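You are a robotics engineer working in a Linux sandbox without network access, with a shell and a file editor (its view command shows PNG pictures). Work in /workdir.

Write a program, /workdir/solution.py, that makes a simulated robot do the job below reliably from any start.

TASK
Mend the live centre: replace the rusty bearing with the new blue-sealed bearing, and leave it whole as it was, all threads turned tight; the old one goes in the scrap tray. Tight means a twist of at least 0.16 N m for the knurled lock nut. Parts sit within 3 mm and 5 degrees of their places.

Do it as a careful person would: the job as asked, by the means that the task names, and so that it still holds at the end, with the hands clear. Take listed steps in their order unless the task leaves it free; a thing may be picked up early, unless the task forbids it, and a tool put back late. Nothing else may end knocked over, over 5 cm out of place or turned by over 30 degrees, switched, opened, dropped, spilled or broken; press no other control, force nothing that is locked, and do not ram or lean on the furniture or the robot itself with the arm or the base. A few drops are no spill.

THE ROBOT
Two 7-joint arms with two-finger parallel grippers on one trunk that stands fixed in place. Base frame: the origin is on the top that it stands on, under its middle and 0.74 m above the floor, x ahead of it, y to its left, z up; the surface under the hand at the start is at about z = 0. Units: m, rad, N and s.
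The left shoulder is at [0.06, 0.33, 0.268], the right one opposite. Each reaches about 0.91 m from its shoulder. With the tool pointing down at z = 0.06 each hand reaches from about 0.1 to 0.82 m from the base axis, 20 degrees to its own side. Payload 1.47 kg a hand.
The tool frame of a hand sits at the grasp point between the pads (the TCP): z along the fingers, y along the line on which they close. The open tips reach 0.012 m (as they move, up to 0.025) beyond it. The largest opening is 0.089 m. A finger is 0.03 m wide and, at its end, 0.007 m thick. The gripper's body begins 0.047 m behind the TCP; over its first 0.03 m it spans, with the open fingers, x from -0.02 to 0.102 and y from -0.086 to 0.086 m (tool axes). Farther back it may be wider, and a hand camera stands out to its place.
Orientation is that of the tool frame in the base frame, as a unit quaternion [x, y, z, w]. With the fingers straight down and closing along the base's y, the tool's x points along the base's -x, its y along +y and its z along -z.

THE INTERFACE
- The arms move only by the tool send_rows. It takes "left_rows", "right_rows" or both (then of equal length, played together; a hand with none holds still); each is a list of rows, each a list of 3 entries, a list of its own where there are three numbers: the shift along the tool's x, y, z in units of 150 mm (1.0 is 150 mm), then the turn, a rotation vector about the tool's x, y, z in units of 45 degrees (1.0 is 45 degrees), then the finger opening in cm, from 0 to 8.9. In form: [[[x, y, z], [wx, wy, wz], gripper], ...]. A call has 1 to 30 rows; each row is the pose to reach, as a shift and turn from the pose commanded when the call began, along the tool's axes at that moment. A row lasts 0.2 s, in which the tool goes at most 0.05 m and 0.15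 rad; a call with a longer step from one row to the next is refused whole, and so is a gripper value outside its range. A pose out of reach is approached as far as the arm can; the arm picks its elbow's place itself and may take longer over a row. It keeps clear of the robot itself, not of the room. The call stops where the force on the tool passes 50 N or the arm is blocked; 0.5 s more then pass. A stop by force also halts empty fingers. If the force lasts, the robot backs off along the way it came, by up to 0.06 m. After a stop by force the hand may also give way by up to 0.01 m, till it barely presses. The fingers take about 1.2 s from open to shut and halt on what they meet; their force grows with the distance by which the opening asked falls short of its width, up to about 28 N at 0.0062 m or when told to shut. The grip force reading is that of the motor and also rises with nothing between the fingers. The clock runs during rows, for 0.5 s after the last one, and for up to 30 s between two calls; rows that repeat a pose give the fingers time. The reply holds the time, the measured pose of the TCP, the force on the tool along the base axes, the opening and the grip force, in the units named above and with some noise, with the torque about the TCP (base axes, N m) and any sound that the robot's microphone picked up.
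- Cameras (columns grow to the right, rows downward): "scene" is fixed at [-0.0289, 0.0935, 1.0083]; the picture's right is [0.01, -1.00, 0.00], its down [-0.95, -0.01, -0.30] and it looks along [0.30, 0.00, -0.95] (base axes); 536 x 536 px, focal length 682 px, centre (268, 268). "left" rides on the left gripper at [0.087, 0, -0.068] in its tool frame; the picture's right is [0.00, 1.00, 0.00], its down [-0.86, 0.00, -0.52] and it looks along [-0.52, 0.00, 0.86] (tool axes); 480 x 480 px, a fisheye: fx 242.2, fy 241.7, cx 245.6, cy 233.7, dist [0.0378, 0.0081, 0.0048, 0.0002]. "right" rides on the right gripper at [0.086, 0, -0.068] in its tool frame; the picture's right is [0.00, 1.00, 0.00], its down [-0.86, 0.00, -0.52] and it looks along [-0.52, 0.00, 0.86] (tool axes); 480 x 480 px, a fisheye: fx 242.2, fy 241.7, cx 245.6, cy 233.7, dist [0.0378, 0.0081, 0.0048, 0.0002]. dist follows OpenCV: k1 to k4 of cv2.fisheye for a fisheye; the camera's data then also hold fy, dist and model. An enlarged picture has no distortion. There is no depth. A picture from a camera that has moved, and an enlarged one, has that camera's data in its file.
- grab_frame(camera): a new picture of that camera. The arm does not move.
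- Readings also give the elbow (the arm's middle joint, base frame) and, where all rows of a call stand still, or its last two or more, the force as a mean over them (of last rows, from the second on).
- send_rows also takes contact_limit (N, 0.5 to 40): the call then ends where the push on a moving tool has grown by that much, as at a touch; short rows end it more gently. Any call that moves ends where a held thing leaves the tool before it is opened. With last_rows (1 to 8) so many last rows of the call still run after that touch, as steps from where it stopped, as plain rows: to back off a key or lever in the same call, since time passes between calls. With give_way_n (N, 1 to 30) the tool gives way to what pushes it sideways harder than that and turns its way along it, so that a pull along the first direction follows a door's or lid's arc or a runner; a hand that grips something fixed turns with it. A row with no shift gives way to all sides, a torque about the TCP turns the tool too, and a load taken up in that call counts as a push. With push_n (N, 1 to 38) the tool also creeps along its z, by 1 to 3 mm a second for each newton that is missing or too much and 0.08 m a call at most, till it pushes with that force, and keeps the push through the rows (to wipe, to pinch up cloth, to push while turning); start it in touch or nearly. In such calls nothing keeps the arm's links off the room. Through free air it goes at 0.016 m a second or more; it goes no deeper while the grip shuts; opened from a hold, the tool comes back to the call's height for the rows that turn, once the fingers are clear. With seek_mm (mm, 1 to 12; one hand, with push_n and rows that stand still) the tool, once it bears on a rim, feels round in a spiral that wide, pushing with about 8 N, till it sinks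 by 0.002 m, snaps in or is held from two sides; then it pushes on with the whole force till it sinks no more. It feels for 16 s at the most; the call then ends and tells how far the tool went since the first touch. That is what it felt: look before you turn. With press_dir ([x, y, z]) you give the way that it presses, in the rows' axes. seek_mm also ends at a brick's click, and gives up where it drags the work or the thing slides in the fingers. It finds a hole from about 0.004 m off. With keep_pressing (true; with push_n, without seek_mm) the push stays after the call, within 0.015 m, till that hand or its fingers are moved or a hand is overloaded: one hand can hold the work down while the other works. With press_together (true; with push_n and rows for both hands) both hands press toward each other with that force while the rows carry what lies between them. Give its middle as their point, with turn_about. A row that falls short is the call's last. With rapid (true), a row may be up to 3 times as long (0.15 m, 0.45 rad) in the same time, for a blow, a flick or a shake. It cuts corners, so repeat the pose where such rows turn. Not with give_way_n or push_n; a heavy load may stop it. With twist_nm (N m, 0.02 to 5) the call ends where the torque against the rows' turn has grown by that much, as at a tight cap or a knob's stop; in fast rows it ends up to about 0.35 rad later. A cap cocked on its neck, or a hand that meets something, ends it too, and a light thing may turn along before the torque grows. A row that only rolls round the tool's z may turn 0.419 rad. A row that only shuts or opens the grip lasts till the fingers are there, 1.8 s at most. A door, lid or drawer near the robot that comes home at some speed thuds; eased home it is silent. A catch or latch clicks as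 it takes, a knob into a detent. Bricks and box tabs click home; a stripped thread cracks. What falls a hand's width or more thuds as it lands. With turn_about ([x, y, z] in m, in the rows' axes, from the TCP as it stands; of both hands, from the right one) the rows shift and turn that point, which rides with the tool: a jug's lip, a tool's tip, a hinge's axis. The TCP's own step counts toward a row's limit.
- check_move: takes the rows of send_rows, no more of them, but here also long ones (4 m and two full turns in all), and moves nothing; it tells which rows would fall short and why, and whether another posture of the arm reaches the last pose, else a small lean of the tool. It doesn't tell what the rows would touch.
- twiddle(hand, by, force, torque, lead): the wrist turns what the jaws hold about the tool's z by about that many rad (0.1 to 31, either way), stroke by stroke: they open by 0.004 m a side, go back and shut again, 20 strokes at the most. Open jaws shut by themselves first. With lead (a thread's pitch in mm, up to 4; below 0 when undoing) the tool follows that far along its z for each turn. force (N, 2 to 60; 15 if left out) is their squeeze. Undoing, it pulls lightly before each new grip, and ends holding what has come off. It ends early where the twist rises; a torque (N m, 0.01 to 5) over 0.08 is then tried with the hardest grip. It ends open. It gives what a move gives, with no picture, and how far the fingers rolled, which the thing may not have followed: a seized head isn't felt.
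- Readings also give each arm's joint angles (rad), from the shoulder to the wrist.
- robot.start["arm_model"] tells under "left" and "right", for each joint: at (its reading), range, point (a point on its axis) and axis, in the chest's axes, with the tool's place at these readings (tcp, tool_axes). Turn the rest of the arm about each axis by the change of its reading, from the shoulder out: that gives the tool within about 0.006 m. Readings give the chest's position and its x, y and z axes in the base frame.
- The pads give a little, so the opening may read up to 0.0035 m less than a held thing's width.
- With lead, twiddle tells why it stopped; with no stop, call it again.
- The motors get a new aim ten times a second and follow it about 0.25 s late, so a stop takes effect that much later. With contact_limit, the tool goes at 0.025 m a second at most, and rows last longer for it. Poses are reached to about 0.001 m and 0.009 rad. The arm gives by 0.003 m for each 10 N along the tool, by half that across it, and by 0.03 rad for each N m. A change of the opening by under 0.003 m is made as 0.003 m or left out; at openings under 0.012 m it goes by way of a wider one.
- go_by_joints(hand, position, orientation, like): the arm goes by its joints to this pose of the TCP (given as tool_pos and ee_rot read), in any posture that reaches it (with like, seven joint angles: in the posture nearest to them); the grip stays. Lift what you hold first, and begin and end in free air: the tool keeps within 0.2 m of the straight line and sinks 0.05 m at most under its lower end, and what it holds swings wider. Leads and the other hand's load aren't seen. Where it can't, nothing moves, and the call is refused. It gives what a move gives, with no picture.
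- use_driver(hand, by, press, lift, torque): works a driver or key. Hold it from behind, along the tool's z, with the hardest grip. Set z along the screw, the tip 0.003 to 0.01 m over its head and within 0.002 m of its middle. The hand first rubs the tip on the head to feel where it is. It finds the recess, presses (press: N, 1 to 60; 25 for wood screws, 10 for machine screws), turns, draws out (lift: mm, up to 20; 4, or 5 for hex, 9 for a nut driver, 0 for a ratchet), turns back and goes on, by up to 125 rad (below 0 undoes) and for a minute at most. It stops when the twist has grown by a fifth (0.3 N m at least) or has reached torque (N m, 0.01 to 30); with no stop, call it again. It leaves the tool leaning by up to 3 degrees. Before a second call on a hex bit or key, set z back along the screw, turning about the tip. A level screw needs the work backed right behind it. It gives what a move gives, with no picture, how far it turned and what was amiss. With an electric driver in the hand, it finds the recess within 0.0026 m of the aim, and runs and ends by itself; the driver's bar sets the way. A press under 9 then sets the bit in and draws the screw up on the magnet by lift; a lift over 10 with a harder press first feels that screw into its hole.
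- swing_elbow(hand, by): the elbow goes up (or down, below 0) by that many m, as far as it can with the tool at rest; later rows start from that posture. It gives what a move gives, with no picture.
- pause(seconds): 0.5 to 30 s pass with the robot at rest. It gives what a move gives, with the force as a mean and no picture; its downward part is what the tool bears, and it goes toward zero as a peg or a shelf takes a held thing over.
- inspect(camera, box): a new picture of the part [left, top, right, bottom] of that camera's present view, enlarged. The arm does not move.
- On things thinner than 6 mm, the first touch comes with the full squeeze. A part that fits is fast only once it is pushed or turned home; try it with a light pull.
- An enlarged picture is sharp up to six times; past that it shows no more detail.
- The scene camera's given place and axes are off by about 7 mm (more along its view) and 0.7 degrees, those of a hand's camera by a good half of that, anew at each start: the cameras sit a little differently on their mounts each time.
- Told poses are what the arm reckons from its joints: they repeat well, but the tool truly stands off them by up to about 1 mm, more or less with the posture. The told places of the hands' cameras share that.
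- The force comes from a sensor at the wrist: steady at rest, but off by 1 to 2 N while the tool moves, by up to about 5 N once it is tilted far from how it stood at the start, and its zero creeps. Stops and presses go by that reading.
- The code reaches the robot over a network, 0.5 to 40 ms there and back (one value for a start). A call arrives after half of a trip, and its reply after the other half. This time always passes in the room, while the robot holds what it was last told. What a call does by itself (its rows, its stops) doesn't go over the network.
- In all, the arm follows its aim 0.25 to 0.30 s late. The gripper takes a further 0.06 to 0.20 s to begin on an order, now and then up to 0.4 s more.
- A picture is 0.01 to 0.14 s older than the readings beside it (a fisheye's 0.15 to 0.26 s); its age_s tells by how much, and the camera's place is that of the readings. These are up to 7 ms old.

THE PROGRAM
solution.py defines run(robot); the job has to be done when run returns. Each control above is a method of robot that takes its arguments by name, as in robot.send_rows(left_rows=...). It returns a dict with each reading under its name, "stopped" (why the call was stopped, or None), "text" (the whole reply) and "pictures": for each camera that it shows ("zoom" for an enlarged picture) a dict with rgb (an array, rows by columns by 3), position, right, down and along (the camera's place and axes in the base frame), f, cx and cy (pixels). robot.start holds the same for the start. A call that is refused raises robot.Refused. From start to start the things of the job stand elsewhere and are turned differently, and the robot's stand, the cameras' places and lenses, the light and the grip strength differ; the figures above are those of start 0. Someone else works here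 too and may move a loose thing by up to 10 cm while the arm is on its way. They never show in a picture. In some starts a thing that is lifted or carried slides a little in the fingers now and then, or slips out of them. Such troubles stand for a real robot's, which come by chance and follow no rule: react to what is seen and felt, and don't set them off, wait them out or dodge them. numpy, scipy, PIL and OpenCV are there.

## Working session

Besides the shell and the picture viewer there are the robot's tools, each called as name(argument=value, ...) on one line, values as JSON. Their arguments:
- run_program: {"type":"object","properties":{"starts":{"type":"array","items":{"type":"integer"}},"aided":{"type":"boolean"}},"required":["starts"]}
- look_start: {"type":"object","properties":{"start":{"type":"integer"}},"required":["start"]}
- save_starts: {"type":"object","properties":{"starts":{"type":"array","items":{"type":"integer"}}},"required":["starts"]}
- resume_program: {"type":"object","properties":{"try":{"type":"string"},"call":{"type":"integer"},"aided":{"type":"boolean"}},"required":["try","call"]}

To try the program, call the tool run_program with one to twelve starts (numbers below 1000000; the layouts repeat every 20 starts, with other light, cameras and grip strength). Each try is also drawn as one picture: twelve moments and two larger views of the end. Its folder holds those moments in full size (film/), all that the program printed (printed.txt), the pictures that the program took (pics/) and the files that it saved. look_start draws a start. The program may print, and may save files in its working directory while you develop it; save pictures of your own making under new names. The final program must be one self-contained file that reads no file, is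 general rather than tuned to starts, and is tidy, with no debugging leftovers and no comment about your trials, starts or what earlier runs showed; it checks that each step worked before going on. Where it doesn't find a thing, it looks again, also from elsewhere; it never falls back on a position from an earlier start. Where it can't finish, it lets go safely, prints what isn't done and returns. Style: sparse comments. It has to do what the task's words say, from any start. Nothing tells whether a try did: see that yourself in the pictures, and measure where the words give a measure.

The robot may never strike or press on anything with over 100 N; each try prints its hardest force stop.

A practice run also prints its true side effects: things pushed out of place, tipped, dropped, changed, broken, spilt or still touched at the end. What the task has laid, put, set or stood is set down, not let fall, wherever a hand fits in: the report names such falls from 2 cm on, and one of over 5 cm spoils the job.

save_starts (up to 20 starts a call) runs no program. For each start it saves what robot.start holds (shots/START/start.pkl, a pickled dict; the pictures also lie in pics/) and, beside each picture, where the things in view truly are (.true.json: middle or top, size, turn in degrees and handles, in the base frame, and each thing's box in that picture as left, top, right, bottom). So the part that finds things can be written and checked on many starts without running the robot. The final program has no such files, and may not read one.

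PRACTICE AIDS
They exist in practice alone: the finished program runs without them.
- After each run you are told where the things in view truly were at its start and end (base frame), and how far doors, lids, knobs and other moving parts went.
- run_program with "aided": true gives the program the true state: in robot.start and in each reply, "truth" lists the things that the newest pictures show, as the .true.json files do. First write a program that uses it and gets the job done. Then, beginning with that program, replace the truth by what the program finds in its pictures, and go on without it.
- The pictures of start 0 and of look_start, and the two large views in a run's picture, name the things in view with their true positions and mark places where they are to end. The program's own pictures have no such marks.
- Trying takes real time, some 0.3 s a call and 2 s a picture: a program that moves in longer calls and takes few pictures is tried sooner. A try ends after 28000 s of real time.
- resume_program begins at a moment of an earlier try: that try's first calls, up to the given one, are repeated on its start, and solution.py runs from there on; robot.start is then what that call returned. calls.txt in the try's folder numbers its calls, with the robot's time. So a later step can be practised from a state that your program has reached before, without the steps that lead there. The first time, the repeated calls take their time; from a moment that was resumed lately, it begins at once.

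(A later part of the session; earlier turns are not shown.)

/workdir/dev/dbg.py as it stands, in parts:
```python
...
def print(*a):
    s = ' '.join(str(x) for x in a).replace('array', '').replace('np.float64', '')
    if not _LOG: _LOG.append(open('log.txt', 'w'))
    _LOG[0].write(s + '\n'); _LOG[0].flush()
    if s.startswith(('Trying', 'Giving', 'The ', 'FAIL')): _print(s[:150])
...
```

```bash
cd /workdir; md5sum solution.py; wc -l solution.py; cat /tmp/v.py; ls runs | tail -15
```

```text
bcde5f2dff8fef5f58ca8a7f39333f42  solution.py
1449 solution.py
import cv2,numpy as np,glob,json,re,sys
sys.path.insert(0,'/workdir')
from solution import View
PL={**{k:(0.26,0.16) for k in (0,1,3,4,11,13,16,18)},**{k:(0.21,0.51) for k in (2,7,9,10,15,17,19)},5:(0.21,0.01),6:(0.21,0.01),8:(0.21,-0.09),12:(0.21,-0.09),14:(0.141,-0.057)}
tiles=[]
for d in sorted(glob.glob('runs/06[12]_start*')):
    s=int(d.split('start')[1]); p=np.array([*PL[s%20],0.05])
    f=sorted(glob.glob(d+'/pics/*_left.png')+glob.glob(d+'/pics/*_right.png'),key=lambda k:int(k.split('/')[-1].split('_')[0]))
    n=[int(k.split('/')[-1].split('_')[0]) for k in f]
    gaps=[i for i in range(1,len(n)) if n[i]-n[i-1]>60]
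    k=f[gaps[-1]]
    pic=json.load(open(k[:-3]+'json')); im=cv2.imread(k); pic['rgb']=im[...,::-1]
    v=View(pic); 
    ax=p-v.eye; dist=np.linalg.norm(ax); ax/=dist; r=np.cross(ax,[0,0,1]); r/=np.linalg.norm(r); dn=np.cross(ax,r)
    u=np.linspace(-0.07,0.07,230); P=p+u[None,:,None]*r+u[:,None,None]*dn
    m=v.project(P).astype(np.float32)
    t=cv2.remap(im,m[...,0],m[...,1],cv2.INTER_CUBIC); t=cv2.convertScaleAbs(t,alpha=1.5)
    cv2.putText(t,f'{s} #{n[gaps[-1]]}',(3,14),0,0.5,(0,255,255),1); tiles.append(t)
cv2.imwrite('/tmp/m.png',np.vstack([np.hstack(tiles[i:i+6]) for i in range(0,24,6)]))
062_start497
062_start499
062_start534
063_start500
063_start501
063_start504
063_start505
063_start506
063_start509
063_start512
063_start515
063_start518
063_start527
063_start554
063_start574
```

```bash
cd /workdir; sed -e "s/runs\/06\[12\]_start\*/runs\/063_start*/" -e "s/range(0,24,6)/range(0,12,6)/" /tmp/v.py > /tmp/v2.py; python3 /tmp/v2.py && echo ok; md5sum solution.py; grep -nE "open\(|imread|imwrite|pickle|truth" solution.py; for d in runs/063_start*; do echo "== $d"; tail -4 $d/printed.txt; done
```

```text
ok
bcde5f2dff8fef5f58ca8a7f39333f42  solution.py
== runs/063_start500
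Trying again: the spacer has slipped out.
The lock nut has taken 0.33 N m.
The live centre is mended.
== runs/063_start501
Trying again: the hand cannot get there.
The lock nut has taken 0.46 N m.
The live centre is mended.
== runs/063_start504
Trying again: the fingers met something on the way to the red bearing.
The lock nut has taken 0.33 N m.
The live centre is mended.
== runs/063_start505
The lock nut has taken 0.33 N m.
The live centre is mended.
== runs/063_start506
The lock nut has taken 0.33 N m.
The live centre is mended.
== runs/063_start509
The lock nut has taken 0.40 N m.
The live centre is mended.
== runs/063_start512
Trying again: the blue bearing has slipped out.
The lock nut has taken 0.33 N m.
The live centre is mended.
== runs/063_start515
The lock nut has taken 0.43 N m.
The live centre is mended.
== runs/063_start518
Trying again: the rusty bearing has slipped out.
Trying again: the blue bearing has slipped out.
The lock nut has taken 0.36 N m.
The live centre is mended.
== runs/063_start527
The lock nut has taken 0.33 N m.
The live centre is mended.
== runs/063_start554
The lock nut has taken 0.44 N m.
The live centre is mended.
== runs/063_start574
The lock nut has taken 0.41 N m.
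The live centre is mended.
```

View /tmp/m.png

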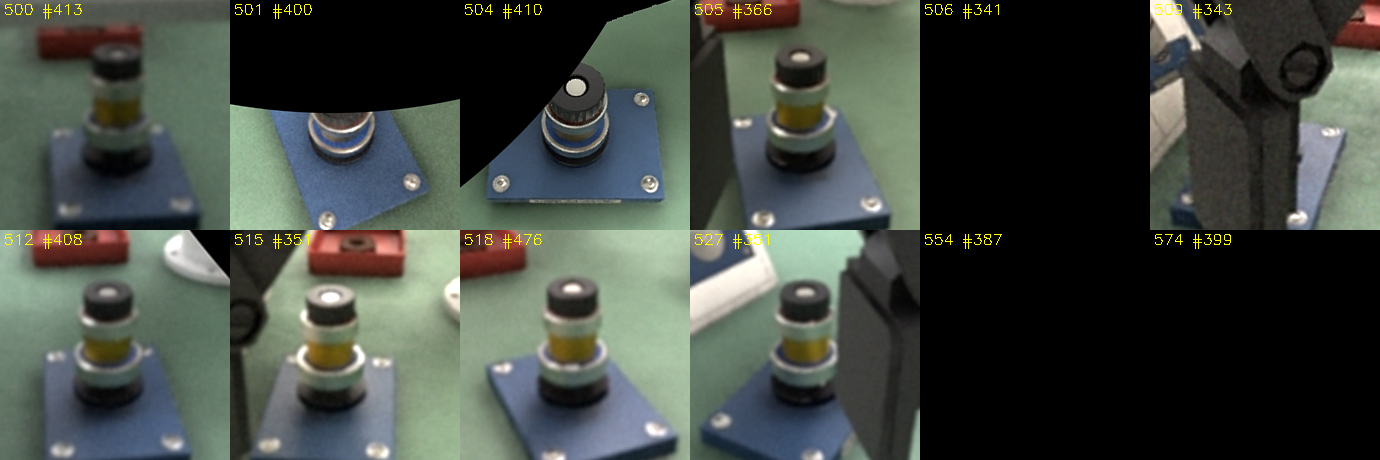

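```bash
cd /workdir; ls runs/063_start506 runs/063_start506/film; ls runs/063_start506/pics | tail -30; python3 -c "
import cv2,glob
for f in sorted(glob.glob('runs/063_start506/film/*'))[:2]: print(f, cv2.imread(f).shape)"
```

```text
runs/063_start506:
calls.txt
film
film.png
pics
printed.txt
solution.py

runs/063_start506/film:
00_0s.png
01_22s.png
02_58s.png
03_84s.png
04_111s.png
05_142s.png
06_191s.png
07_238s.png
08_303s.png
09_375s.png
10_492s.png
11_595s.png
031_zoom.json
031_zoom.png
163_left.json
163_left.png
164_zoom.json
164_zoom.png
172_left.json
172_left.png
173_zoom.json
173_zoom.png
177_left.json
177_left.png
178_zoom.json
178_zoom.png
205_left.json
205_left.png
206_zoom.json
206_zoom.png
232_left.json
232_left.png
233_zoom.json
233_zoom.png
258_left.json
258_left.png
259_zoom.json
259_zoom.png
341_left.json
341_left.png
342_zoom.json
342_zoom.png
runs/063_start506/film/00_0s.png (400, 640, 3)
runs/063_start506/film/01_22s.png (400, 640, 3)
```

```bash
cd /workdir; cat > /tmp/v3.py <<'E'
import cv2,numpy as np,glob
rows=[]
for s in (501,504,506,509,554,574):
    d=f'runs/063_start{s}'
    f=sorted(glob.glob(d+'/film/*.png'))[-3:]
    t=[]
    for k in f:
        im=cv2.imread(k); cv2.putText(im,f"{s} {k.split('/')[-1]}",(3,18),0,0.6,(0,255,255),2); t.append(im)
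    rows.append(np.hstack(t))
cv2.imwrite('/tmp/m2.png',np.vstack(rows[:3])); cv2.imwrite('/tmp/m3.png',np.vstack(rows[3:]))
E
python3 /tmp/v3.py
```

```text
(no output)
```

View /tmp/m2.png

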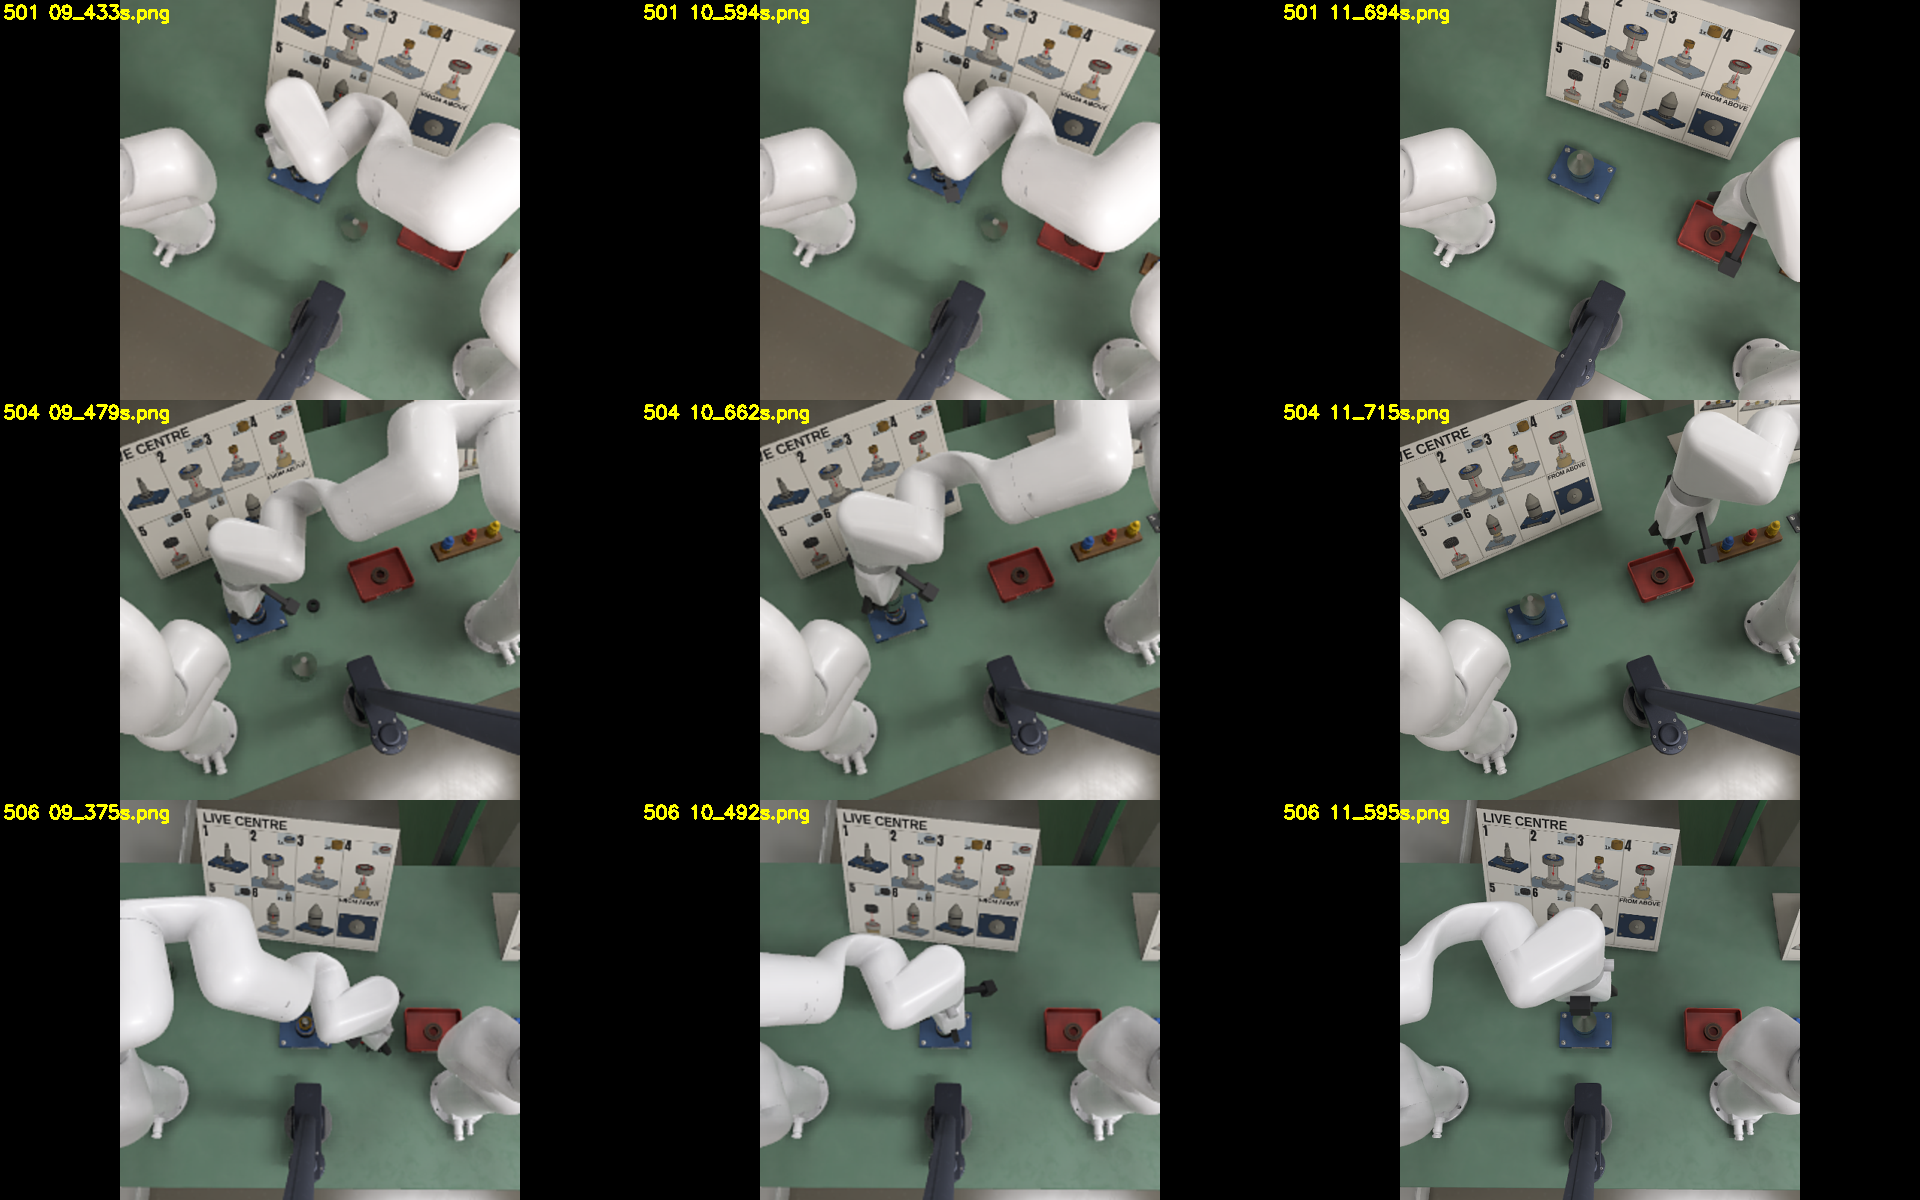

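View /tmp/m3.png

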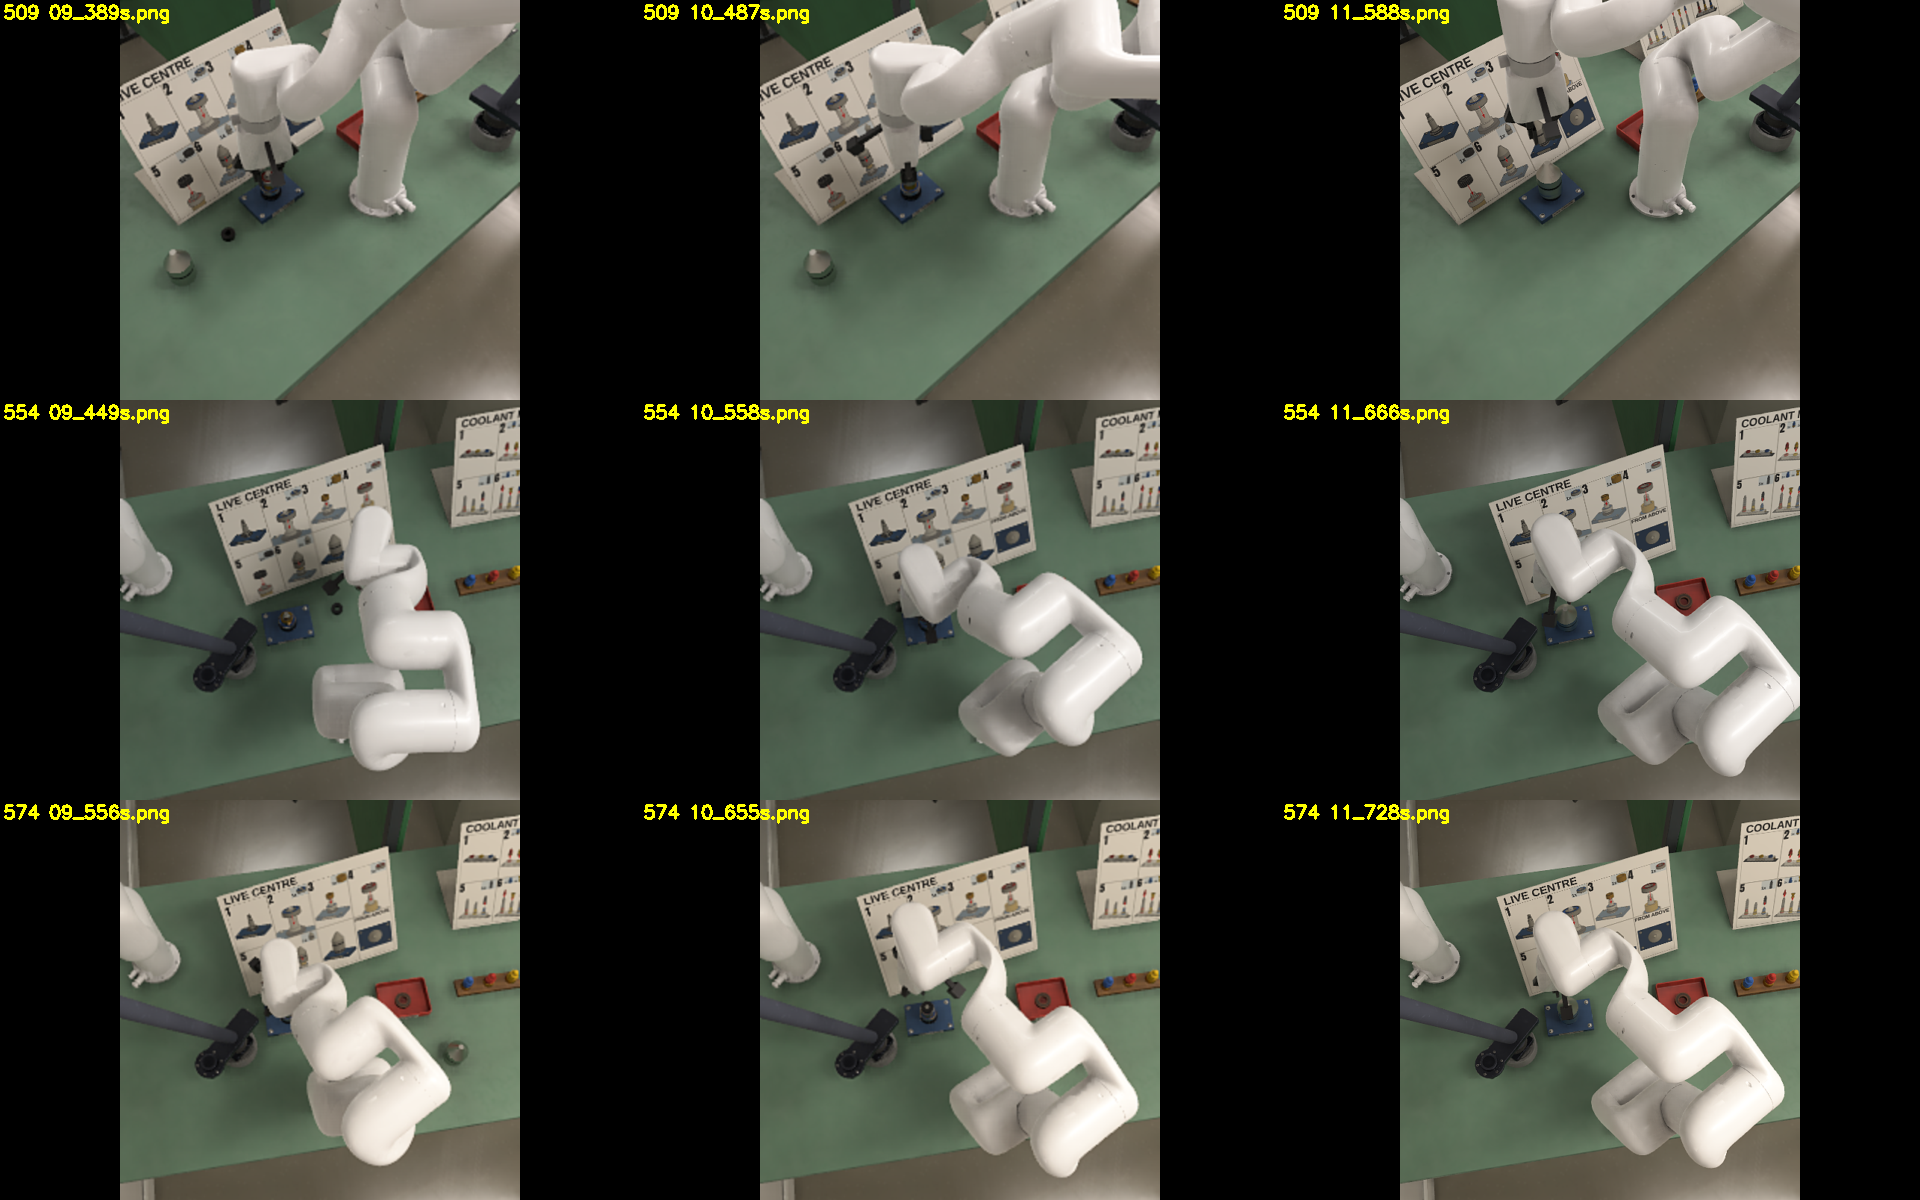

